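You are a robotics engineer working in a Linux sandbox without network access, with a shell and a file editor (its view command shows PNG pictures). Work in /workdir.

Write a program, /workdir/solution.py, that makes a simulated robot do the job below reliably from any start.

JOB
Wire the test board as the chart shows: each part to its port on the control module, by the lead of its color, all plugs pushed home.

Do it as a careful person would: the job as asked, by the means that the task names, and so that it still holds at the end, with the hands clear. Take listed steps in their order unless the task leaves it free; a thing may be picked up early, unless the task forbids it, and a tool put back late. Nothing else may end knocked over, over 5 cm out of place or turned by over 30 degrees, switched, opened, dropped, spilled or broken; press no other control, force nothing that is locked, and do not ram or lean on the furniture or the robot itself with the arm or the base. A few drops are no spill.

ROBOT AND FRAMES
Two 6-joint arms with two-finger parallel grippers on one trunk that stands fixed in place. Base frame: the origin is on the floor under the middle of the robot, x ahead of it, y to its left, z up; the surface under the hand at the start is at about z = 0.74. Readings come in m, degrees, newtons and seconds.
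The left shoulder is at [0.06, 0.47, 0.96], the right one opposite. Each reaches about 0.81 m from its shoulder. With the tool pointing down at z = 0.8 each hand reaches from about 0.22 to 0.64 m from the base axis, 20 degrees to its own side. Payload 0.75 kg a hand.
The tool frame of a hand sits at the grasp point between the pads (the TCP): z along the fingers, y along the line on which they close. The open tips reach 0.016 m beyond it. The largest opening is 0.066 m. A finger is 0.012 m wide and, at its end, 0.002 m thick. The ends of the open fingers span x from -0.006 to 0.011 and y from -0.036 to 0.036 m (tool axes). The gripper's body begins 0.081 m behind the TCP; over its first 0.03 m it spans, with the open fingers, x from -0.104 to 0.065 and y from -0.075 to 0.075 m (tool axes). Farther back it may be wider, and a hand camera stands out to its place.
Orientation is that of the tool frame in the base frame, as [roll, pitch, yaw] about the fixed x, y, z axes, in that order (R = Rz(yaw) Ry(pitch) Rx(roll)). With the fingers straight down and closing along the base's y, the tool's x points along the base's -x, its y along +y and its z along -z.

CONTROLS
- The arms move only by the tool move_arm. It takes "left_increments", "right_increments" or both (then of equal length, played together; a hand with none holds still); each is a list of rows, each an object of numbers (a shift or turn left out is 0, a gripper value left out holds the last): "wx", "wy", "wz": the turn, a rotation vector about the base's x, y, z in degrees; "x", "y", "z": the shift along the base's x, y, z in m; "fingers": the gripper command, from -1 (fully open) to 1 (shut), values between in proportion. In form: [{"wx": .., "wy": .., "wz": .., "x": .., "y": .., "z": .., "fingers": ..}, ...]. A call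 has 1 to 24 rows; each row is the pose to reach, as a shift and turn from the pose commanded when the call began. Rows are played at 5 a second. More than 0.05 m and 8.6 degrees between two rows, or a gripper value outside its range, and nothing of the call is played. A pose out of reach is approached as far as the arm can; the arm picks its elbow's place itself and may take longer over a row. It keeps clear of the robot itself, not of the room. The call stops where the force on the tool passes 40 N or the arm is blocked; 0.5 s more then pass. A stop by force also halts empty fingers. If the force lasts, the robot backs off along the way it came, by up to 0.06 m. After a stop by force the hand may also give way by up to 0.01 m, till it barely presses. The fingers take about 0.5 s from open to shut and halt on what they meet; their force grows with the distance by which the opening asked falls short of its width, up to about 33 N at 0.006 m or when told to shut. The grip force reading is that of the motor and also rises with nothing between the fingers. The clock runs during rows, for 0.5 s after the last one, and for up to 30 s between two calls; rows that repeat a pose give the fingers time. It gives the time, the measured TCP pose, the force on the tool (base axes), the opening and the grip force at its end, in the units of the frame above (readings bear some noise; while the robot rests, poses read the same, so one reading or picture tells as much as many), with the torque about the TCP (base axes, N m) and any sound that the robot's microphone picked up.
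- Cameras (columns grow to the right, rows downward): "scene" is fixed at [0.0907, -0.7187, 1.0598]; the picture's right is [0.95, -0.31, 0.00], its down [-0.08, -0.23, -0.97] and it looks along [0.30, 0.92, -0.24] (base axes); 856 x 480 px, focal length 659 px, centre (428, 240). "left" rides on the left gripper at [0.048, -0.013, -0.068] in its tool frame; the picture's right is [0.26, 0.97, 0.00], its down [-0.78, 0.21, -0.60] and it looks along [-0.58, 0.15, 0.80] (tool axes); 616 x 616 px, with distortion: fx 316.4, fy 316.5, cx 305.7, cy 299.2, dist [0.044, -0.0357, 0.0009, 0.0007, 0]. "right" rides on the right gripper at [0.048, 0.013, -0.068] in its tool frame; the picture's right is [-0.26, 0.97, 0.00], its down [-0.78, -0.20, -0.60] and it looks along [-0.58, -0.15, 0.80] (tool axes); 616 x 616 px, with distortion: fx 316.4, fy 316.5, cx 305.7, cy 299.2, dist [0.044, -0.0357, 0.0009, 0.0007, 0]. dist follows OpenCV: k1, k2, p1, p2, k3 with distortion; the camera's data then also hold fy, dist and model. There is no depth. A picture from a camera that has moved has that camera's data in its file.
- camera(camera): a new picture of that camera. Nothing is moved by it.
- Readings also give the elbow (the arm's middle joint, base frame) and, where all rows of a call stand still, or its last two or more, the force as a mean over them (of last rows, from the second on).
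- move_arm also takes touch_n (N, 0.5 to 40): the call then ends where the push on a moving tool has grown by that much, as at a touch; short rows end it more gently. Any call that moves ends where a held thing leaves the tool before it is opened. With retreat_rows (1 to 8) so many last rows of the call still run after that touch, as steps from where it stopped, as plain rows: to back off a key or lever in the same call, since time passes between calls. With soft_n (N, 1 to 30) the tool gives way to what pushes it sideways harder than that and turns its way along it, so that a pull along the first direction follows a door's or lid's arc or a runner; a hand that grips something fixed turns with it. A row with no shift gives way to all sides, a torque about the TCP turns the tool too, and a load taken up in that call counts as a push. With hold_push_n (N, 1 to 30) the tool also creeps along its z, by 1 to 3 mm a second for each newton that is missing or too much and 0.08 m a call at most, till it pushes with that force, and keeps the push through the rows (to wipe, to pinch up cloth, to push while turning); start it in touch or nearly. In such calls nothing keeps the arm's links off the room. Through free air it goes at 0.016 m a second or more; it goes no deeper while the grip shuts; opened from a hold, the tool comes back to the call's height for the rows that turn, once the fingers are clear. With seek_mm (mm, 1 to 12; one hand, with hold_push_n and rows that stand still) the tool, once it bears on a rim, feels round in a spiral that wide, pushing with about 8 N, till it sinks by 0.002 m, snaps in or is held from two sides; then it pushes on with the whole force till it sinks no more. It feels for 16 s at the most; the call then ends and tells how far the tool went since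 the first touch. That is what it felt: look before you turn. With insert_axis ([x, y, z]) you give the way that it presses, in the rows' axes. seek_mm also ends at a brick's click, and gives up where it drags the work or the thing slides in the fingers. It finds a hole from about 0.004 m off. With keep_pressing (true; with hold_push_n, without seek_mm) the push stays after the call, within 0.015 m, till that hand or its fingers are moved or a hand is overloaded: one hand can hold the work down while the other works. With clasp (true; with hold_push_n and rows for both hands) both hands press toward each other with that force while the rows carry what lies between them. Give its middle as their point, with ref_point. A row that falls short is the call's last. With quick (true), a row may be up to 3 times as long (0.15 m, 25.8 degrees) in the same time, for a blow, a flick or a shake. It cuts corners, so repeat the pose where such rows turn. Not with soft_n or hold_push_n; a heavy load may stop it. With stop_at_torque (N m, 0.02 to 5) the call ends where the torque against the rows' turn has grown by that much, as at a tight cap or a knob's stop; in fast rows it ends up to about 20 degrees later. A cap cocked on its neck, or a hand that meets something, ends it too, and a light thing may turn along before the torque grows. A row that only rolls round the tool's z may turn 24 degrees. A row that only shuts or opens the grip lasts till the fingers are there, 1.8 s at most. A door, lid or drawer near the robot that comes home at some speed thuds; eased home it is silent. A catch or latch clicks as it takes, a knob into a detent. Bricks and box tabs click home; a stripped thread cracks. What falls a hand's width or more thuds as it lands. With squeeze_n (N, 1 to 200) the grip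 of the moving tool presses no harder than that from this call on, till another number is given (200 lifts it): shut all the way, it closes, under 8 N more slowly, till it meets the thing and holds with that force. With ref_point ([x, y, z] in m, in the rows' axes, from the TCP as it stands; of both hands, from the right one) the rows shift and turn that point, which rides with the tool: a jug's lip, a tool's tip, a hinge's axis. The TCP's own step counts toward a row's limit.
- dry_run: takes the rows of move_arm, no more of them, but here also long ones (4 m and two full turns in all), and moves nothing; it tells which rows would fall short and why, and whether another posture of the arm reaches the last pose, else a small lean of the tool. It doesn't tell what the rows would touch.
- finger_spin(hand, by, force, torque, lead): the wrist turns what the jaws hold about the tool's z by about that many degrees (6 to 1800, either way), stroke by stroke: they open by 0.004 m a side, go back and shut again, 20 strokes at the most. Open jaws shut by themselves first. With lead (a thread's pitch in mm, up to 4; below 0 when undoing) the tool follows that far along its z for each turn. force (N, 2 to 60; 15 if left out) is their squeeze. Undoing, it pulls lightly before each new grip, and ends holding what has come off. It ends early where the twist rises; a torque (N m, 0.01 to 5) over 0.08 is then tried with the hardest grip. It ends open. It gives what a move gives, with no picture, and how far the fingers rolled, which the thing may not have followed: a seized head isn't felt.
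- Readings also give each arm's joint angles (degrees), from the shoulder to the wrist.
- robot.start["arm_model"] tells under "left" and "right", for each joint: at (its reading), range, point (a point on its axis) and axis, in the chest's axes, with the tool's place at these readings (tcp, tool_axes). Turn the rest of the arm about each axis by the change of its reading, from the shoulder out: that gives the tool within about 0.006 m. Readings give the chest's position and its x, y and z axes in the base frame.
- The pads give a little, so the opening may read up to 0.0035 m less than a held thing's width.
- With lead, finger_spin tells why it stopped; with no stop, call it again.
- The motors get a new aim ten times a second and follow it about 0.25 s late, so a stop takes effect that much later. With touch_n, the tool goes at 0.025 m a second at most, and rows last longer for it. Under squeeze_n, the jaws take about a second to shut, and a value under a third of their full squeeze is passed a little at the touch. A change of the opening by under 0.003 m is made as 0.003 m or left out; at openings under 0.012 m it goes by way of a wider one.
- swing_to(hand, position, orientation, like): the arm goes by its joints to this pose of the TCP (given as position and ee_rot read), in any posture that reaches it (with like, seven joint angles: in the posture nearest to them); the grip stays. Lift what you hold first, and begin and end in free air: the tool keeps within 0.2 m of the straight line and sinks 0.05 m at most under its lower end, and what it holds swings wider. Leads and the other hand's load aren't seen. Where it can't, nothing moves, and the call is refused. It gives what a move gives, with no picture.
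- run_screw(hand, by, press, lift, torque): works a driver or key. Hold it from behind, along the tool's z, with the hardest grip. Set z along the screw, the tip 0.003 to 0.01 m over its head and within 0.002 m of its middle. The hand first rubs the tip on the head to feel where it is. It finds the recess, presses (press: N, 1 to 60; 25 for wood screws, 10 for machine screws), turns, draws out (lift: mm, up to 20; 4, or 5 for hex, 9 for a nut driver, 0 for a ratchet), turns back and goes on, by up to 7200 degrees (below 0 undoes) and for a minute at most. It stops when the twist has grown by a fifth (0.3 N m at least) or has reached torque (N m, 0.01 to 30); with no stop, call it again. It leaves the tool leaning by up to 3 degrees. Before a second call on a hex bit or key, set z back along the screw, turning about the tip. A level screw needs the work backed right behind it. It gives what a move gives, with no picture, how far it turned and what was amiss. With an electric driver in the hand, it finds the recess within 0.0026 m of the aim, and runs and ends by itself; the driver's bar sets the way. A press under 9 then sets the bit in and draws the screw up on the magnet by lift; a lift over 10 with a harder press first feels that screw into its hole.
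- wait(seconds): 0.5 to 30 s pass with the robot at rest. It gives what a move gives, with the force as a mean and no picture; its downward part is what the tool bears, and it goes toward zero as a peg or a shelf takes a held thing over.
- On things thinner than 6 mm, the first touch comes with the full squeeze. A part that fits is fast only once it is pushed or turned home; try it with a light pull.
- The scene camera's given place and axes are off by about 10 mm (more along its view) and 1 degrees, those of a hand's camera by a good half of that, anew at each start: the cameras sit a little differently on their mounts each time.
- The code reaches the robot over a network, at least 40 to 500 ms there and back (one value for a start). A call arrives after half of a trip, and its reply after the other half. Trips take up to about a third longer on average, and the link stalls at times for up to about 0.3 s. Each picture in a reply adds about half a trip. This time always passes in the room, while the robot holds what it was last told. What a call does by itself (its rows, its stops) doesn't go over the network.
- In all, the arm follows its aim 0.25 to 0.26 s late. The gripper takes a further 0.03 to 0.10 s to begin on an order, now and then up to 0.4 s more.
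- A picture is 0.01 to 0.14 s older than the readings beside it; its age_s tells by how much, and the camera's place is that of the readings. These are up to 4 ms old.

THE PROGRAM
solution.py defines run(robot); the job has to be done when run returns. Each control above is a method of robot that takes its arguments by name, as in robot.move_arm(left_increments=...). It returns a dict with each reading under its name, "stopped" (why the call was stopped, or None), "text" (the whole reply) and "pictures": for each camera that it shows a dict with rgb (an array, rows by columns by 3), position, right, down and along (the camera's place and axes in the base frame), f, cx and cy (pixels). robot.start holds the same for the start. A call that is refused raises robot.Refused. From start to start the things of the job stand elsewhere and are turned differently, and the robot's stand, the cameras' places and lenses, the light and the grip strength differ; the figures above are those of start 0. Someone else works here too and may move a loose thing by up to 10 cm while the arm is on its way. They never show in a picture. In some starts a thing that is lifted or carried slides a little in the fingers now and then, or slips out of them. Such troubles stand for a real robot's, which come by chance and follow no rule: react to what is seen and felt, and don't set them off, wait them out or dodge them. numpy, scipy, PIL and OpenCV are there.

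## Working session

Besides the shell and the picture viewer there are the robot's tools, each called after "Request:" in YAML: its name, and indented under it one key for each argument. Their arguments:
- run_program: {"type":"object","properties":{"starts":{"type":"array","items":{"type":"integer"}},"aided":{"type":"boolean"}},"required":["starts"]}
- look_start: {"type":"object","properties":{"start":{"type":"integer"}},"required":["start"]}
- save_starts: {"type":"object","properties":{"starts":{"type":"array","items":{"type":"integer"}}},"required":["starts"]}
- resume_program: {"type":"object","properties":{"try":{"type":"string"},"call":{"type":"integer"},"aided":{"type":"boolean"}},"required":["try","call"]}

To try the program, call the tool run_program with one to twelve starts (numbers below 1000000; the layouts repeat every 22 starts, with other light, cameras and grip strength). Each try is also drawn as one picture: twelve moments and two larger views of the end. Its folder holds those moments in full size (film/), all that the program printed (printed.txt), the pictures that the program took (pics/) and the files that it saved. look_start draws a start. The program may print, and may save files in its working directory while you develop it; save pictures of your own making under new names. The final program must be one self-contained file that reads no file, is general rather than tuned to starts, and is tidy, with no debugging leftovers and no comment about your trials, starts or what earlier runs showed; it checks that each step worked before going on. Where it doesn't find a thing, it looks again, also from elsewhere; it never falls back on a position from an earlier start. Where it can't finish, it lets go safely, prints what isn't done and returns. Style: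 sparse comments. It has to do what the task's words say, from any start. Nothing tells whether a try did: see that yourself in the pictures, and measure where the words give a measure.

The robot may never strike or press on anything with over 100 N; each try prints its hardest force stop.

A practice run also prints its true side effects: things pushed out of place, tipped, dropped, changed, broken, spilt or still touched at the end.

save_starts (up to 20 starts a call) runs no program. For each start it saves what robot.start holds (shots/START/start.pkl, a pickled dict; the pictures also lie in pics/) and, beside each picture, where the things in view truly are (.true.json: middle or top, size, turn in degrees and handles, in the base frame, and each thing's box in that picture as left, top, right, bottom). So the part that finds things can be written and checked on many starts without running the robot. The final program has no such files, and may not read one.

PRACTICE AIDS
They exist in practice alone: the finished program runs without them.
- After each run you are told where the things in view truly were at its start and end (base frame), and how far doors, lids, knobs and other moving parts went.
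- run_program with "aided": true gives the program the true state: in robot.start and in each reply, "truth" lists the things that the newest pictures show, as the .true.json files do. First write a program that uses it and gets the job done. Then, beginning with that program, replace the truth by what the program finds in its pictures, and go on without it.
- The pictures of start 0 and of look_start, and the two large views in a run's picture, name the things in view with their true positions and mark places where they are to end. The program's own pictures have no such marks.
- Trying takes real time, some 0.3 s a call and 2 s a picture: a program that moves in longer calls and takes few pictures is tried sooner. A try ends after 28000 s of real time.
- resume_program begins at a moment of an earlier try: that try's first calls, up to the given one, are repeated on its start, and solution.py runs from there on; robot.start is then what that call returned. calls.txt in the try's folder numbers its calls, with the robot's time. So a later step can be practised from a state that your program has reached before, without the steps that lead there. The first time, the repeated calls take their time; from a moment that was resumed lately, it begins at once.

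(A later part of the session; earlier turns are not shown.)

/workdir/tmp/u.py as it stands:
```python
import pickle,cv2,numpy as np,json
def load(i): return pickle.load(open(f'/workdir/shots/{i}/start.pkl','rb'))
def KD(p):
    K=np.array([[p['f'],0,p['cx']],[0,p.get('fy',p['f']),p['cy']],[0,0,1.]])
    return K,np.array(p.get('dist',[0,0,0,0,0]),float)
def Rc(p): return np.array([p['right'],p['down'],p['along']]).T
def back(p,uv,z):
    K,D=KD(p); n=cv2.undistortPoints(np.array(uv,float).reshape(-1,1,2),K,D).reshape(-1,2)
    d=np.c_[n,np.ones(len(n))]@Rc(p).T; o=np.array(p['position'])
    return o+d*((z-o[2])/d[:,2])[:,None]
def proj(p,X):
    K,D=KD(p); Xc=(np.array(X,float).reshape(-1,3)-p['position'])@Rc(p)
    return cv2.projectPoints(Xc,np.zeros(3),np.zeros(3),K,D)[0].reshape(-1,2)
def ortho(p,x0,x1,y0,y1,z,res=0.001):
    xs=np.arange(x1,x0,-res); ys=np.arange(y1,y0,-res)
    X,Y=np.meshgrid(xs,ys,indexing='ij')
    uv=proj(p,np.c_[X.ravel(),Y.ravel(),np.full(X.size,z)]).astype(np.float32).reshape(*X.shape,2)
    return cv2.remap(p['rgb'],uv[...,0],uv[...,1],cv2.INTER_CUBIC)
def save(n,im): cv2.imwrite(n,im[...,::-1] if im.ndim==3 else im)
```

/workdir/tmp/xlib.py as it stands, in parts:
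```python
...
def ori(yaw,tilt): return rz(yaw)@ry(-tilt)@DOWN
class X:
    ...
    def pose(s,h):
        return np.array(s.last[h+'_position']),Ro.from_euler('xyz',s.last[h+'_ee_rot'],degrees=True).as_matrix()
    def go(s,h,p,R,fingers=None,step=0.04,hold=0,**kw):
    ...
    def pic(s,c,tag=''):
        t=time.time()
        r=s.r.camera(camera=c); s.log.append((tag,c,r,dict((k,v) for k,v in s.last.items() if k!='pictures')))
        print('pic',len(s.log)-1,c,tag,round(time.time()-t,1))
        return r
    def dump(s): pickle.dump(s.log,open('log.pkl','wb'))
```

Request:
run_program:
  starts: [0]
  aided: true

```text
start 0: the program ran to its end; ended at 58 s after 46 calls; force stops 0; side effects: none; picture: runs/003_start0/film.png
truly, at the start (base frame, m): yellow lead middle [0.215, 0.031, 0.743]; yellow plug middle [0.212, 0.237, 0.748], turned 1.0 degrees; yellow plug middle [0.217, -0.175, 0.748], turned -179.0 degrees; red lead middle [0.318, 0.19, 0.743]; red plug middle [0.332, 0.396, 0.748], turned -3.0 degrees; red plug middle [0.308, -0.015, 0.748], turned 176.0 degrees; white lead middle [0.384, 0.036, 0.743]; white plug middle [0.42, 0.238, 0.748], turned -19.0 degrees; white plug middle [0.388, -0.168, 0.748], turned -176.0 degrees; blue lead middle [0.349, 0.033, 0.743]; blue plug middle [0.373, 0.237, 0.748], turned 0.0 degrees; blue plug middle [0.33, -0.172, 0.748], turned 179.0 degrees; green lead middle [0.407, 0.114, 0.743]; green plug middle [0.386, 0.319, 0.748], turned 6.0 degrees; green plug middle [0.428, -0.091, 0.748], turned -174.0 degrees; thumb nut middle [0.51, 0.591, 0.864], turned -90.0 degrees
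truly, at the end (base frame, m): yellow lead middle [0.215, 0.031, 0.743]; yellow plug middle [0.212, 0.237, 0.748], turned 1.0 degrees; yellow plug middle [0.217, -0.175, 0.748], turned -179.0 degrees; red lead middle [0.318, 0.19, 0.743]; red plug middle [0.332, 0.396, 0.748], turned -3.0 degrees; red plug middle [0.308, -0.015, 0.748], turned 176.0 degrees; white lead middle [0.384, 0.036, 0.743]; white plug middle [0.42, 0.238, 0.748], turned -19.0 degrees; white plug middle [0.388, -0.168, 0.748], turned -176.0 degrees; blue lead middle [0.349, 0.033, 0.743]; blue plug middle [0.373, 0.237, 0.748], turned 0.0 degrees; blue plug middle [0.33, -0.172, 0.748], turned 179.0 degrees; green lead middle [0.407, 0.114, 0.743]; green plug middle [0.386, 0.319, 0.748], turned 6.0 degrees; green plug middle [0.428, -0.091, 0.748], turned -174.0 degrees; scaled impeller middle [0.495, 0.5, 0.752], turned -70.0 degrees
  0.8 -105.3   -6.6] deg [-0.7  8.   0.4] F [4.2, 8.3, -0.9] stop None t 17.0 op 0.0661 0.1 pics [] real 1.5
pic 7 right  0.9
go right [ 0.33  -0.172  0.86 ] err mm [   1.5 -102.9    3.4] deg [ 6.2 -0.1  0.9] F [5.2, 5.4, -3.2] stop None t 21.2 op 0.0661 0.1 pics [] real 2.1
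pic 8 right  1.1
go right [ 0.33  -0.172  0.79 ] err mm [   2.7 -101.7   11.5] deg [ 6.8 -0.8  0.7] F [1.9, 1.9, 2.2] stop None t 23.4 op 0.0661 0.0 pics [] real 1.0
pic 9 right  1.0
go right [ 0.33  -0.172  0.86 ] err mm [-2.400e+00 -1.077e+02  1.000e-01] deg [5.6 0.3 0.5] F [0.3, -0.8, -4.7] stop None t 25.6 op 0.0661 0.0 pics [] real 1.0
pic 10 right  0.8
go right [ 0.3  -0.3   0.95] err mm [  -0.4 -104.6    1.4] deg [ 0.7  8.4 -0.1] F [0.1, -0.4, -3.4] stop None t 29.8 op 0.0661 0.1 pics [] real 2.0
pic 11 right  0.9
go left [0.36 0.3  0.95] err mm [ 0.5 -0.3 -0.8] deg [ 0.6  0.3 -0. ] F [5.7, -2.7, -0.4] stop None t 32.4 op 0.0661 0.0 pics [] real 1.1
pic 12 left  0.8
go left [0.36 0.3  0.88] err mm [-1.7  1.6  2.9] deg [ 0.4 -0.2  0.2] F [2.7, -2.0, 0.6] stop None t 34.9 op 0.0661 0.1 pics [] real 1.0
pic 13 left  0.8
go left [0.44 0.32 0.82] err mm [-7.4  3.   3. ] deg [ 0.3 -0.1  0.1] F [-3.9, 2.2, 1.9] stop None t 37.4 op 0.0661 0.1 pics [] real 1.1
pic 14 left  0.8
go left [0.45 0.25 0.8 ] err mm [-7.   3.7  2.6] deg [ 0.2 -0.3 -0. ] F [-2.8, 2.9, 1.4] stop None t 39.5 op 0.0661 0.0 pics [] real 0.9
pic 15 left  0.8
go left [0.45 0.17 0.8 ] err mm [-2.7  5.1  1.4] deg [ 0.5 -0.4 -0.3] F [-3.4, 4.6, 1.0] stop None t 41.7 op 0.0661 0.1 pics [] real 0.9
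pic 16 left  0.9
go left [0.45 0.1  0.8 ] err mm [-4.6  4.8 -0.2] deg [ 0.5 -0.4 -0.3] F [-4.4, 5.8, 1.3] stop None t 43.9 op 0.0661 0.1 pics [] real 0.9
pic 17 left  0.8
go left [0.45 0.03 0.8 ] err mm [-3.6  2.6 -0.4] deg [ 0.3 -0.1 -0.2] F [-3.7, 6.6, 1.6] stop None t 46.1 op 0.0661 0.0 pics [] real 0.9
pic 18 left  0.9
go left [0.36 0.15 0.88] err mm [-1.8  1.8 -5.6] deg [ 1.1 -0.1 -0.2] F [4.2, -5.5, -2.2] stop None t 48.9 op 0.0661 0.1 pics [] real 1.3
pic 19 left  0.9
go left [0.332 0.396 0.86 ] err mm [0.8 1.4 0.6] deg [ 1.5  0.7 -0.5] F [3.3, -1.7, -1.4] stop None t 53.2 op 0.0661 0.0 pics [] real 1.8
pic 20 left  0.9
go left [0.332 0.396 0.79 ] err mm [0.1 1.3 7.7] deg [ 1.1 -0.  -0.2] F [0.6, -0.2, 3.2] stop None t 55.3 op 0.0661 0.0 pics [] real 0.9
pic 21 left  0.9
go left [0.332 0.396 0.86 ] err mm [-4.8  3.5 -0.2] deg [1.9 1.1 0. ] F [0.6, 0.0, -4.7] stop None t 57.5 op 0.0661 0.1 pics [] real 0.9
pic 22 left  1.0
```

```bash
cd /workdir; ls -R runs/003_start0 | head -40; head -c 5500 runs/003_start0/printed.txt; head -20 runs/003_start0/calls.txt | cut -c1-200
```

```text
runs/003_start0:
calls.txt
film
film.png
log.pkl
pics
printed.txt
solution.py

runs/003_start0/film:
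00_0s.png
01_6s.png
02_13s.png
03_13s.png
04_21s.png
05_30s.png
06_35s.png
07_42s.png
08_49s.png
09_49s.png
10_55s.png
11_58s.png

runs/003_start0/pics:
000_left.json
000_left.png
000_right.json
000_right.png
000_scene.json
000_scene.png
002_right.json
002_right.png
004_right.json
004_right.png
007_right.json
007_right.png
009_right.json
009_right.png
011_right.json
011_right.png
['Refused', 'start']
go right [ 0.36 -0.15  0.95] err mm [-3.5  3.  -2.7] deg [-0.6  0.5  0.1] F [5.5, 6.0, 1.1] stop None t 1.4 op 0.0661 0.0 pics [] real 0.9
t: 1.4
left_position: [0.4429, 0.3791, 1.0554]
left_ee_rot: [179.7, -0.8, 179.9]
left_ft_force: [-3.3, -0.1, -2.3]
left_ft_torque: [-0.01, -0.2, 0.0]
left_opening: 0.0661
left_finger_force: 0.1
left_joint angles: [13.4, 7.2, 0.0, 81.9, -0.1, 91.8, 13.3]
left_elbow: [0.1541, 0.4478, 1.2502]
right_position: [0.3565, -0.147, 0.9473]
right_ee_rot: [-179.4, -0.5, -179.9]
right_ft_force: [5.5, 6.0, 1.1]
right_ft_torque: [-0.15, 0.08, 0.02]
right_opening: 0.0661
right_finger_force: 0.0
right_joint angles: [47.5, 18.5, 0.0, 86.6, 0.0, 75.7, 47.4]
right_elbow: [0.163, -0.3581, 1.225]
right joints allow a turn about the tool's z of: [120.0, -220.0]
chest position: [-0.0, -0.0, 0.9601]
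chest axes: [[1.0, 0.0, 0.0], [0.0, 1.0, 0.0], [0.0, 0.0, 1.0]]
dict_keys(['stopped', 'text', 't', 'left_position', 'left_ee_rot', 'left_ft_force', 'left_ft_torque', 'left_opening', 'left_finger_force', 'left_joint angles', 'left_elbow', 'right_position', 'right_ee_rot', 'right_ft_force', 'right_ft_torque', 'right_opening', 'right_finger_force', 'right_joint angles', 'right_elbow', "right joints allow a turn about the tool's z of", 'chest position', 'chest axes', 'truth', 'pictures'])
pic 0 right  0.9
taken
dict_keys(['stopped', 'text', 'taken', 'truth', 'pictures'])
go right [ 0.36 -0.12  0.88] err mm [-2.8 -1.   6.5] deg [ 0.4 -0.4  0.4] F [0.7, 1.3, 3.2] stop None t 4.0 op 0.0661 0.0 pics [] real 1.3
pic 1 right  0.9
go right [ 0.44 -0.12  0.82] err mm [-5.1 -6.3  1.6] deg [-0.2  0.1  0.1] F [-4.0, -4.0, 1.6] stop None t 6.5 op 0.0661 0.2 pics [] real 1.3
pic 2 right  1.0
go right [ 0.45 -0.05  0.8 ] err mm [-3.1 -4.  -0.1] deg [-0.1 -0.1  0.6] F [-5.4, -7.9, 0.6] stop None t 8.7 op 0.0661 0.0 pics [] real 1.1
pic 3 right  0.8
go right [0.45 0.03 0.8 ] err mm [-0.7 -3.   1.8] deg [-0.3 -0.1  0.5] F [-7.6, -11.9, 1.2] stop None t 10.9 op 0.0661 0.0 pics [] real 1.1
pic 4 right  0.8
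go right [0.45 0.1  0.8 ] err mm [ -2.6 -45.4   2.9] deg [0.4 3.1 0.6] F [-5.8, -10.1, 0.5] stop None t 12.5 op 0.0661 0.0 pics [] real 0.7
pic 5 right  1.3
go right [0.45 0.16 0.8 ] err mm [  -1.9 -105.6    0.7] deg [0.1 8.2 0.5] F [-6.5, -11.5, 1.8] stop None t 14.2 op 0.0661 0.1 pics [] real 0.7
pic 6 right  0.9
go right [0.36 0.05 0.88] err mm [   0.8 -105.3   -6.6] deg [-0.7  8.   0.4] F [4.2, 8.3, -0.9] stop None t 17.0 op 0.0661 0.1 pics [] real 1.5
pic 7 right  0.9
go right [ 0.33  -0.172  0.86 ] err mm [   1.5 -102.9    3.4] deg [ 6.2 -0.1  0.9] F [5.2, 5.4, -3.2] stop None t 21.2 op 0.0661 0.1 pics [] real 2.1
pic 8 right  1.1
go right [ 0.33  -0.172  0.79 ] err mm [   2.7 -101.7   11.5] deg [ 6.8 -0.8  0.7] F [1.9, 1.9, 2.2] stop None t 23.4 op 0.0661 0.0 pics [] real 1.0
pic 9 right  1.0
go right [ 0.33  -0.172  0.86 ] err mm [-2.400e+00 -1.077e+02  1.000e-01] deg [5.6 0.3 0.5] F [0.3, -0.8, -4.7] stop None t 25.6 op 0.0661 0.0 pics [] real 1.0
pic 10 right  0.8
go right [ 0.3  -0.3   0.95] err mm [  -0.4 -104.6    1.4] deg [ 0.7  8.4 -0.1] F [0.1, -0.4, -3.4] stop None t 29.8 op 0.0661 0.1 pics [] real 2.0
pic 11 right  0.9
go left [0.36 0.3  0.95] err mm [ 0.5 -0.3 -0.8] deg [ 0.6  0.3 -0. ] F [5.7, -2.7, -0.4] stop None t 32.4 op 0.0661 0.0 pics [] real 1.1
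pic 12 left  0.8
go left [0.36 0.3  0.88] err mm [-1.7  1.6  2.9] deg [ 0.4 -0.2  0.2] F [2.7, -2.0, 0.6] stop None t 34.9 op 0.0661 0.1 pics [] real 1.0
pic 13 left  0.8
go left [0.44 0.32 0.82] err mm [-7.4  3.   3. ] deg [ 0.3 -0.1  0.1] F [-3.9, 2.2, 1.9] stop None t 37.4 op 0.0661 0.1 pics [] real 1.1
pic 14 left  0.8
go left [0.45 0.25 0.8 ] err mm [-7.   3.7  2.6] deg [ 0.2 -0.3 -0. ] F [-2.8, 2.9, 1.4] stop None t 39.5 op 0.0661 0.0 pics [] real 0.9
pic 15 left  0.8
go left [0.45 0.17 0.8 ] err mm [-2.7  5.1  1.4] deg [ 0.5 -0.4 -0.3] F [-3.4, 4.6, 1.0] stop None t 41.7 op 0.0661 0.1 pics [] real 0.9
pic 16 left  0.9
go left [0.45 0.1  0.8 ] err mm [-4.6  4.8 -0.2] deg [ 0.5 -0.4 -0.3] F [-4.4, 5.8, 1.3] stop None t 43.9 op 0.0661 0.1 pics [] real 0.9
pic 17 left  0.8
go left [0.45 0.03 0.8 ] err mm [-3.6  2.6 -0.4] deg [ 0.3 -0.1 -0.2] F [-3.7, 6.6, 1.6] stop None t 46.1 op 0.0661 0.0 pics [] real 0.9
pic 18 left  0.9
go left [0.36 0.15 0.88] err mm [-1.8  1.8 -5.6] deg [ 1.1 -0.1 -0.2] F [4.2, -5.5, -2.2] stop None t 48.9 op 0.0661 0.1 pics [] real 1.3
pic 19 left  0.9
go left [0.332 0.396 0.86 ] err mm [0.8 1.4 0.6] deg [ 1.5  0.7 -0.5] F [3.3, -1.7, -1.4] stop None t 53.2 op 0.0661 0.0 pics [] real 1.8
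pic 20 left  0.9
go left [0.332 0.396 0.79 ] err mm [0.1 1.3 7.7] deg [ 1.1 -0.  -0.2] F [0.6, -0.2, 3.2] stop None t 55.3 op 0.0661 0.0 pics [] real 0.9
pic 21 left  0.9
go left [0.332 0.396 0.86 ] err mm [-4.8  3.5 -0.2] deg [1.9 1.1 0. ] F [0.6, 0.0, -4.7] stop None t 57.5 op 0.0661 0.1 pics [] real 0.9
pic 22 left  1.0
1 1.4 s move_arm
2 1.8 s camera
3 4.0 s move_arm
4 4.4 s camera
5 6.5 s move_arm
6 6.8 s camera
7 8.7 s move_arm
8 9.0 s camera
9 10.9 s move_arm
10 11.3 s camera
11 12.5 s move_arm
12 12.9 s camera
13 14.2 s move_arm
14 14.5 s camera
15 17.0 s move_arm
16 17.3 s camera
17 21.2 s move_arm
18 21.5 s camera
19 23.4 s move_arm
20 23.7 s camera
```

```bash
cd /workdir; cat > tmp/a.py <<'E'
from u import *
L=pickle.load(open('/workdir/runs/003_start0/log.pkl','rb'))
ims=[L[i][2]['pictures'][L[i][1]]['rgb'] for i in (1,2,4,14,16,21)]
save('/workdir/tmp/z.png',np.vstack([np.hstack(ims[:3]),np.hstack(ims[3:])]))
E
cd tmp; python3 a.py
```

```text
(no output)
```

View /workdir/tmp/z.png

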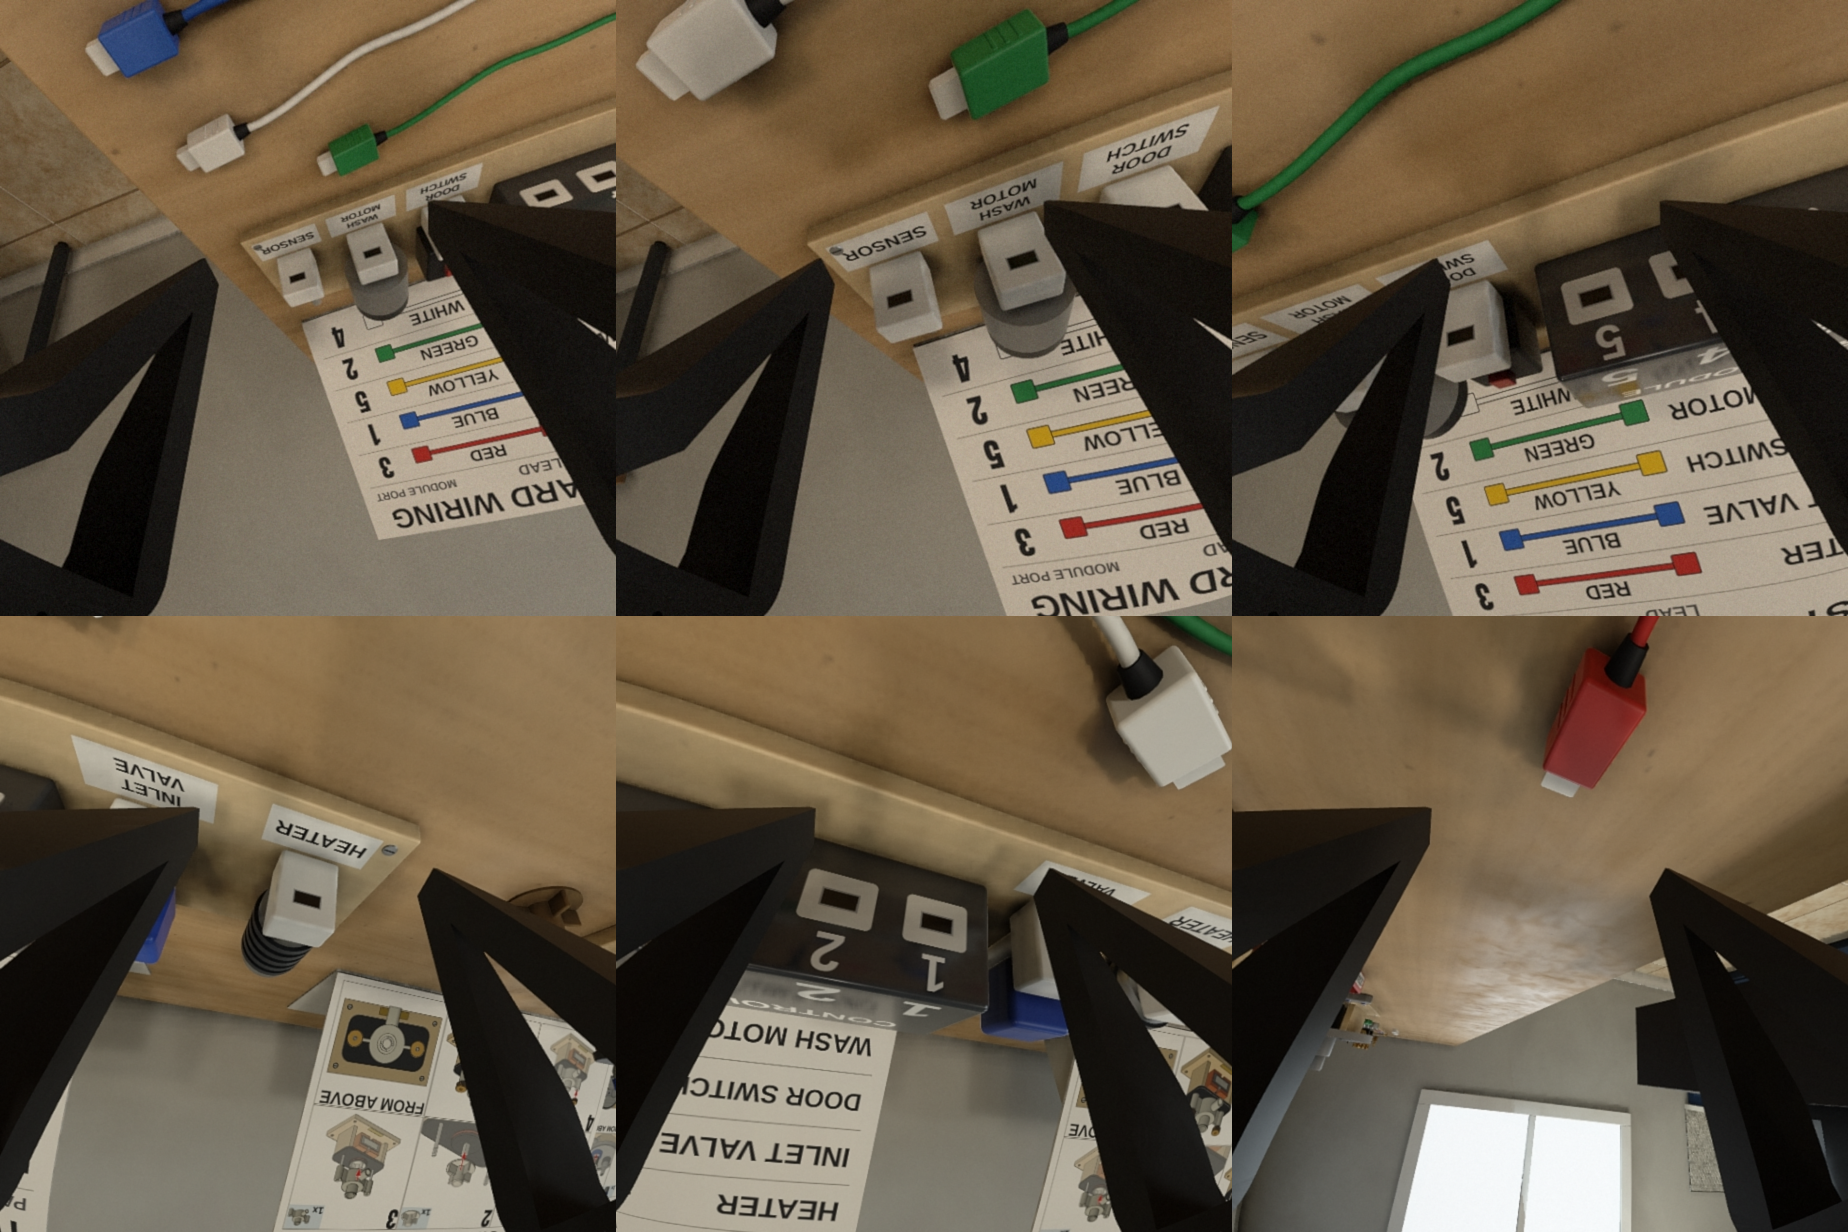

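```bash
cd /workdir
cat > tmp/a.py <<'E'
from u import *
L=pickle.load(open('/workdir/runs/003_start0/log.pkl','rb'))
ims=[]
for i in (0,3,5,7,13,15,17,18,19):
    p=L[i][2]['pictures'][L[i][1]]
    im=p['rgb'].copy()
    g=cv2.cvtColor(im,cv2.COLOR_RGB2GRAY)
    ims.append(im[100:450])
    cv2.putText(ims[-1],str(i),(5,20),0,.7,(255,255,0),2)
save('/workdir/tmp/z.png',np.vstack([np.hstack(ims[j*3:j*3+3]) for j in range(3)]))
E
cd tmp; python3 a.py
```

```text
(no output)
```

View /workdir/tmp/z.png

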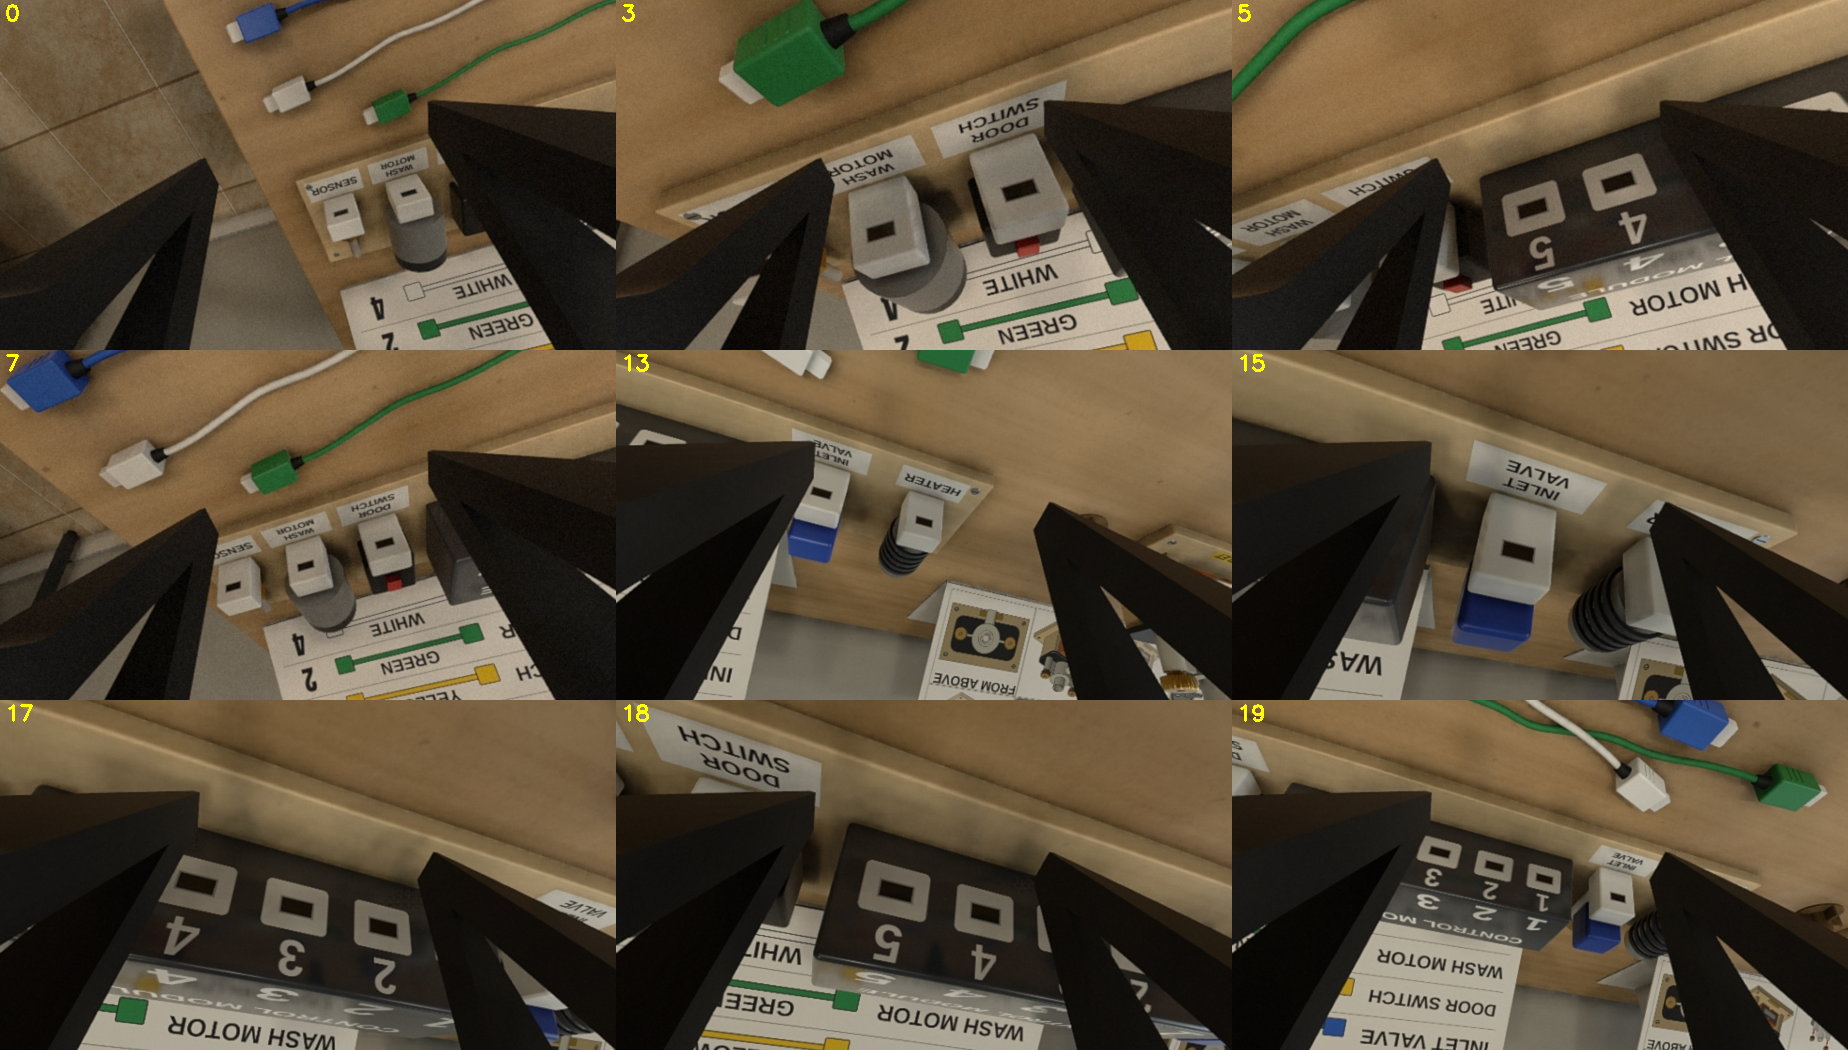

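```bash
cd /workdir; cat tmp/xlib.py > solution.py; cat >> solution.py <<'E'
def run(robot):
    x=X(robot)
    for p,yaw,t in [([0.42,-0.12,0.92],0,45),([0.46,-0.04,0.88],0,45),([0.46,0.04,0.88],0,45),([0.42,0.02,0.90],30,45),([0.42,-0.16,0.90],35,45),([0.50,-0.02,0.92],0,30),([0.42,0.04,0.92],-20,45),([0.3,-0.2,0.95],0,0)]:
        x.go('right',p,ori(yaw,t),hold=2); x.pic('right')
    x.go('right',[0.3,-0.3,0.95],ori(0,0),fingers=1,hold=4); x.pic('right','closed')
    for p,yaw,t in [([0.42,0.3,0.92],0,45),([0.46,0.25,0.88],0,45),([0.46,0.16,0.88],0,45),([0.46,0.07,0.88],0,45),([0.42,0.16,0.90],-30,45),([0.42,0.36,0.90],-35,45),([0.52,0.2,0.92],0,30),([0.42,0.08,0.92],20,45),([0.36,0.1,0.95],0,45)]:
        x.go('left',p,ori(yaw,t),hold=2); x.pic('left')
    x.go('left',[0.332,0.396,0.86],ori(87,25),fingers=0,hold=2); x.pic('left')
    x.go('left',[0.332,0.388,0.78],ori(87,25),hold=2); x.pic('left')
    x.go('left',[0.332,0.388,0.74],ori(87,25),step=0.01,touch_n=8); x.pic('left')
    p,R=x.pose('left'); x.cmd['left']=(p,R)
    x.go('left',p+[0,0,0.002],R,hold=1)
    x.go('left',p+[0,0,0.002],R,fingers=1,hold=4); x.pic('left')
    x.go('left',p+[0,0,0.08],R,hold=1); x.pic('left')
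    x.go('left',[0.42,0.33,0.83],ori(0,25),hold=2); x.pic('left'); x.pic('scene')
    x.go('left',[0.44,0.33,0.79],ori(0,25),hold=2); x.pic('left')
    x.go('left',[0.465,0.33,0.79],ori(0,25),hold=2); x.pic('left')
    x.go('left',[0.45,0.10,0.79],ori(0,25),hold=2); x.pic('left')
    x.go('left',[0.465,0.10,0.79],ori(0,25),hold=2); x.pic('left'); x.pic('scene')
    x.dump()
E
```

```text
(no output)
```

Request:
run_program:
  starts: [0]
  aided: true

```text
start 0: the program ran to its end; ended at 72 s after 59 calls; force stops 0; side effects: none; picture: runs/004_start0/film.png
truly, at the start (base frame, m): yellow lead middle [0.215, 0.031, 0.743]; yellow plug middle [0.212, 0.237, 0.748], turned 1.0 degrees; yellow plug middle [0.217, -0.175, 0.748], turned -179.0 degrees; red lead middle [0.318, 0.19, 0.743]; red plug middle [0.332, 0.396, 0.748], turned -3.0 degrees; red plug middle [0.308, -0.015, 0.748], turned 176.0 degrees; white lead middle [0.384, 0.036, 0.743]; white plug middle [0.42, 0.238, 0.748], turned -19.0 degrees; white plug middle [0.388, -0.168, 0.748], turned -176.0 degrees; blue lead middle [0.349, 0.033, 0.743]; blue plug middle [0.373, 0.237, 0.748], turned 0.0 degrees; blue plug middle [0.33, -0.172, 0.748], turned 179.0 degrees; green lead middle [0.407, 0.114, 0.743]; green plug middle [0.386, 0.319, 0.748], turned 6.0 degrees; green plug middle [0.428, -0.091, 0.748], turned -174.0 degrees; thumb nut middle [0.51, 0.591, 0.864], turned -90.0 degrees
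truly, at the end (base frame, m): yellow lead middle [0.215, 0.031, 0.743]; yellow plug middle [0.212, 0.237, 0.748], turned 1.0 degrees; yellow plug middle [0.217, -0.175, 0.748], turned -179.0 degrees; red lead middle [0.318, 0.19, 0.743]; red plug middle [0.332, 0.396, 0.748], turned -3.0 degrees; red plug middle [0.308, -0.015, 0.748], turned 176.0 degrees; white lead middle [0.384, 0.036, 0.743]; white plug middle [0.42, 0.238, 0.748], turned -19.0 degrees; white plug middle [0.388, -0.168, 0.748], turned -176.0 degrees; blue lead middle [0.349, 0.033, 0.743]; blue plug middle [0.373, 0.237, 0.748], turned 0.0 degrees; blue plug middle [0.33, -0.172, 0.748], turned 179.0 degrees; green lead middle [0.407, 0.114, 0.743]; green plug middle [0.386, 0.319, 0.748], turned 6.0 degrees; green plug middle [0.428, -0.091, 0.748], turned -174.0 degrees; wiring chart middle [0.736, 0.022, 0.873], turned -86.0 degrees
] deg [0.4 0.2 0.3] F [3.4, -4.3, -2.2] stop None t 36.5 op 0.0661 0.0 pics [] real 1.4
pic 13 left  0.9
go left [0.42 0.36 0.9 ] err mm [  -3.9 -122.9   -2.4] deg [0.4 0.6 3.1] F [4.9, -3.1, -1.5] stop None t 38.5 op 0.0661 0.1 pics [] real 0.9
pic 14 left  0.9
go left [0.52 0.2  0.92] err mm [-104.7   36.4  -22.8] deg [ -4.2 -13.9 -31.4] F [1.8, -0.2, -0.7] stop None t 40.3 op 0.0661 0.0 pics [] real 0.9
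pic 15 left  0.9
go left [0.42 0.08 0.92] err mm [-99.4  38.2 -17.4] deg [  9.4 -12.3 -32. ] F [-0.5, 4.8, 2.0] stop None t 42.9 op 0.0661 0.0 pics [] real 1.3
pic 16 left  0.9
go left [0.36 0.1  0.95] err mm [-98.   35.4 -19.3] deg [  4.8 -14.5 -31.3] F [0.4, -5.1, -3.6] stop None t 45.3 op 0.0661 0.1 pics [] real 1.2
pic 17 left  1.0
go left [0.332 0.396 0.86 ] err mm [-93.9  -5.7  -1.9] deg [ 17.2 -10.7 -42.4] F [2.0, -3.2, -2.9] stop None t 48.8 op 0.0329 0.1 pics [] real 2.2
pic 18 left  0.9
go left [0.332 0.388 0.78 ] err mm [-94.    2.5  78. ] deg [ 17.3 -10.6 -42.3] F [0.9, -4.1, -1.1] stop None t 50.5 op 0.0329 0.0 pics [] real 0.9
pic 19 left  0.9
go left [0.332 0.388 0.74 ] err mm [-94.1   2.7 117.9] deg [ 17.3 -10.6 -42.3] F [1.1, -2.4, -1.2] stop None t 52.2 op 0.0329 0.1 pics [] real 0.8
pic 20 left  0.9
go left [0.2379 0.3907 0.8599] err mm [-0.9  0.2 -0.8] deg [-0.3  0.2  0. ] F [1.8, -3.0, -4.0] stop None t 54.0 op 0.0329 0.1 pics [] real 0.9
go left [0.2379 0.3907 0.8599] err mm [-0.7  0.1  0.3] deg [-0.5  0.1 -0.1] F [0.9, -2.7, -4.3] stop None t 56.1 op 0.0 25.8 pics [] real 1.3
pic 21 left  1.0
go left [0.2379 0.3907 0.9379] err mm [-2.4  1.2 -0.5] deg [0.1 0.1 0.5] F [1.7, 0.3, -3.8] stop None t 58.1 op 0.0 26.3 pics [] real 1.2
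pic 22 left  0.9
go left [0.42 0.33 0.83] err mm [-4.9  3.7 -2.9] deg [-0.2  1.   0.6] F [-3.4, 0.1, 1.5] stop None t 61.3 op 0.0 25.8 pics [] real 1.7
pic 23 left  1.0
pic 24 scene  0.8
go left [0.44 0.33 0.79] err mm [-5.2  3.7 -0.6] deg [-0.2  1.   0.6] F [-3.4, 0.8, 3.4] stop None t 64.1 op 0.0 25.2 pics [] real 1.2
pic 25 left  0.9
go left [0.465 0.33  0.79 ] err mm [-6.9  4.5 -1.5] deg [-0.5  0.9  0.6] F [-4.0, 2.5, 1.3] stop None t 66.1 op 0.0 25.8 pics [] real 0.9
pic 26 left  0.8
go left [0.45 0.1  0.79] err mm [-7.1  2.8 -2.1] deg [-0.   0.7  0.3] F [-4.0, 4.9, 1.9] stop None t 69.1 op 0.0 26.2 pics [] real 1.4
pic 27 left  0.9
go left [0.465 0.1   0.79 ] err mm [-6.1  3.  -2.2] deg [-0.1  0.8  0.7] F [-4.3, 4.8, 2.6] stop None t 71.1 op 0.0 26.0 pics [] real 0.9
pic 28 left  0.9
pic 29 scene  0.8
```

```bash
cd /workdir; grep -n "^go" runs/004_start0/printed.txt | head -22 | cut -c1-150; python3 - <<'E'
import pickle
L=pickle.load(open('/workdir/runs/004_start0/log.pkl','rb'))
for i in (12,13,14,15,18,19,20): print(i,L[i][3]['left_joint angles'],L[i][3]['stopped'],[l for l in L[i][3]['text'].split('\n') if not l.startswith(('left_','right_','chest'))])
E
```

```text
1:go right [ 0.42 -0.12  0.92] err mm [-1.8 -2.1  1.8] deg [0.  0.  0.4] F [1.2, 1.7, -0.2] stop None t 2.3 op 0.0661 0.0 pics [] real 1.4
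3:go right [ 0.46 -0.04  0.88] err mm [-3.9 -4.5  0.4] deg [-0.1 -0.   0.8] F [-3.7, -7.1, 0.4] stop None t 4.8 op 0.0661 0.1 pics [] real 1.2
5:go right [0.46 0.04 0.88] err mm [-6.  -3.  -1.3] deg [-0.2 -0.1  1.1] F [-5.7, -10.0, 0.9] stop None t 7.0 op 0.0661 0.1 pics [] real 1.2
7:go right [0.42 0.02 0.9 ] err mm [ -0.7  -3.8 -13.4] deg [-0.9  0.6  0.5] F [4.0, 8.0, -2.5] stop None t 9.6 op 0.0661 0.1 pics [] real 1.2
9:go right [ 0.42 -0.16  0.9 ] err mm [ 0.9  0.1 -3.3] deg [-0.2  1.1  0.4] F [3.7, 5.0, -3.7] stop None t 12.4 op 0.0661 0.1 pics [] real 1.3
11:go right [ 0.5  -0.02  0.92] err mm [-2.3 -2.2 -1.6] deg [-0.1 -0.1  0.6] F [-6.2, -9.6, -1.8] stop None t 15.2 op 0.0661 0.0 pics [] real 1.5
13:go right [0.42 0.04 0.92] err mm [-2.8 -0.3 -0.4] deg [-0.3  0.5  2.4] F [-2.2, -5.6, -0.2] stop None t 17.5 op 0.0661 0.1 pics [] real 1.1
15:go right [ 0.3  -0.2   0.95] err mm [ 4.4 -2.7  0.5] deg [0.8 0.6 0.5] F [4.9, 4.9, 0.2] stop None t 21.1 op 0.0661 0.0 pics [] real 1.8
17:go right [ 0.3  -0.3   0.95] err mm [ 3.1 -0.7  3.5] deg [0.6 1.  0.7] F [3.7, 2.6, 0.8] stop None t 23.9 op 0.0 24.9 pics [] real 1.5
19:go left [0.42 0.3  0.92] err mm [-0.1  0.6  4.4] deg [ 0.1 -0.7 -0.1] F [-0.3, -0.8, 2.8] stop None t 26.9 op 0.0661 0.0 pics [] real 1.7
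21:go left [0.46 0.25 0.88] err mm [-5.2  3.  -0.9] deg [ 0.3 -0.  -0.3] F [-3.1, 3.5, 2.3] stop None t 29.1 op 0.0661 0.0 pics [] real 1.3
23:go left [0.46 0.16 0.88] err mm [-3.7  2.7 -0.8] deg [ 0.4 -0.3 -0.1] F [-2.5, 4.6, 1.2] stop None t 31.6 op 0.0661 0.0 pics [] real 1.4
25:go left [0.46 0.07 0.88] err mm [-2.7  2.6 -2. ] deg [ 0.5 -0.4 -0.2] F [-4.5, 5.5, 1.6] stop None t 33.9 op 0.0661 0.1 pics [] real 1.4
27:go left [0.42 0.16 0.9 ] err mm [-2.8  1.5 -6.1] deg [0.4 0.2 0.3] F [3.4, -4.3, -2.2] stop None t 36.5 op 0.0661 0.0 pics [] real 1.4
29:go left [0.42 0.36 0.9 ] err mm [  -3.9 -122.9   -2.4] deg [0.4 0.6 3.1] F [4.9, -3.1, -1.5] stop None t 38.5 op 0.0661 0.1 pics [] real 0.9
31:go left [0.52 0.2  0.92] err mm [-104.7   36.4  -22.8] deg [ -4.2 -13.9 -31.4] F [1.8, -0.2, -0.7] stop None t 40.3 op 0.0661 0.0 pics [] real 0.9
33:go left [0.42 0.08 0.92] err mm [-99.4  38.2 -17.4] deg [  9.4 -12.3 -32. ] F [-0.5, 4.8, 2.0] stop None t 42.9 op 0.0661 0.0 pics [] real 1.3
35:go left [0.36 0.1  0.95] err mm [-98.   35.4 -19.3] deg [  4.8 -14.5 -31.3] F [0.4, -5.1, -3.6] stop None t 45.3 op 0.0661 0.1 pics [] real 1.2
37:go left [0.332 0.396 0.86 ] err mm [-93.9  -5.7  -1.9] deg [ 17.2 -10.7 -42.4] F [2.0, -3.2, -2.9] stop None t 48.8 op 0.0329 0.1 pics [] real 2.2
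39:go left [0.332 0.388 0.78 ] err mm [-94.    2.5  78. ] deg [ 17.3 -10.6 -42.3] F [0.9, -4.1, -1.1] stop None t 50.5 op 0.0329 0.0 pics [] real 0.9
41:go left [0.332 0.388 0.74 ] err mm [-94.1   2.7 117.9] deg [ 17.3 -10.6 -42.3] F [1.1, -2.4, -1.2] stop None t 52.2 op 0.0329 0.1 pics [] real 0.8
43:go left [0.2379 0.3907 0.8599] err mm [-0.9  0.2 -0.8] deg [-0.3  0.2  0. ] F [1.8, -3.0, -4.0] stop None t 54.0 op 0.0329 0.1 pics [] real 0.9
12 [57.4, 34.0, 0.0, 87.5, -56.3, 46.3, 93.3] None ['t: 33.9', "left joints allow a turn about the tool's z of: [260.0, -80.0]"]
13 [45.5, 11.4, 0.0, 122.0, -74.1, 11.6, 85.0] None ['t: 36.5', "left joints allow a turn about the tool's z of: [260.0, -90.0]"]
14 [33.8, 3.4, 0.0, 132.5, -93.0, 1.3, 94.3] None ['t: 38.5', "left hand out of reach, approached as far as the arm can: row 2 (row 2: the arm can't take that pose from this posture; short by 0.005 m and 0.0 degrees)", "left joints allow a turn about the tool's z of: [340.0, -100.0]"]
15 [34.1, 3.4, 0.0, 132.5, -94.0, 1.5, 96.0] None ['t: 40.3', "left hand out of reach, approached as far as the arm can: row 1 (row 1: the arm can't take that pose from this posture; short by 0.036 m and 7.0 degrees)", "left joints allow a turn about the tool's z of: [310.0, -110.0]"]
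18 [67.2, -3.3, 0.0, 154.5, -51.2, 58.9, 151.2] None ['t: 48.8', "left hand out of reach, approached as far as the arm can: row 11 (row 11: the arm would meet the robot's body; short by 0.015 m and 4.0 degrees)", "left joints allow a turn about the tool's z of: [160.0, 0.0]"]
19 [67.2, -3.3, 0.0, 154.5, -51.1, 58.9, 151.2] None ['t: 50.5', "left hand out of reach, approached as far as the arm can: row 1 (row 1: the arm would meet the robot's body; short by 0.028 m and 0.0 degrees)", "left joints allow a turn about the tool's z of: [160.0, 0.0]"]
20 [67.2, -3.3, 0.0, 154.5, -51.1, 58.9, 151.2] None ['t: 52.2', "left hand out of reach, approached as far as the arm can: row 1 (row 1: the arm would meet the robot's body; short by 0.008 m and 0.0 degrees)", "left joints allow a turn about the tool's z of: [160.0, 0.0]"]
```

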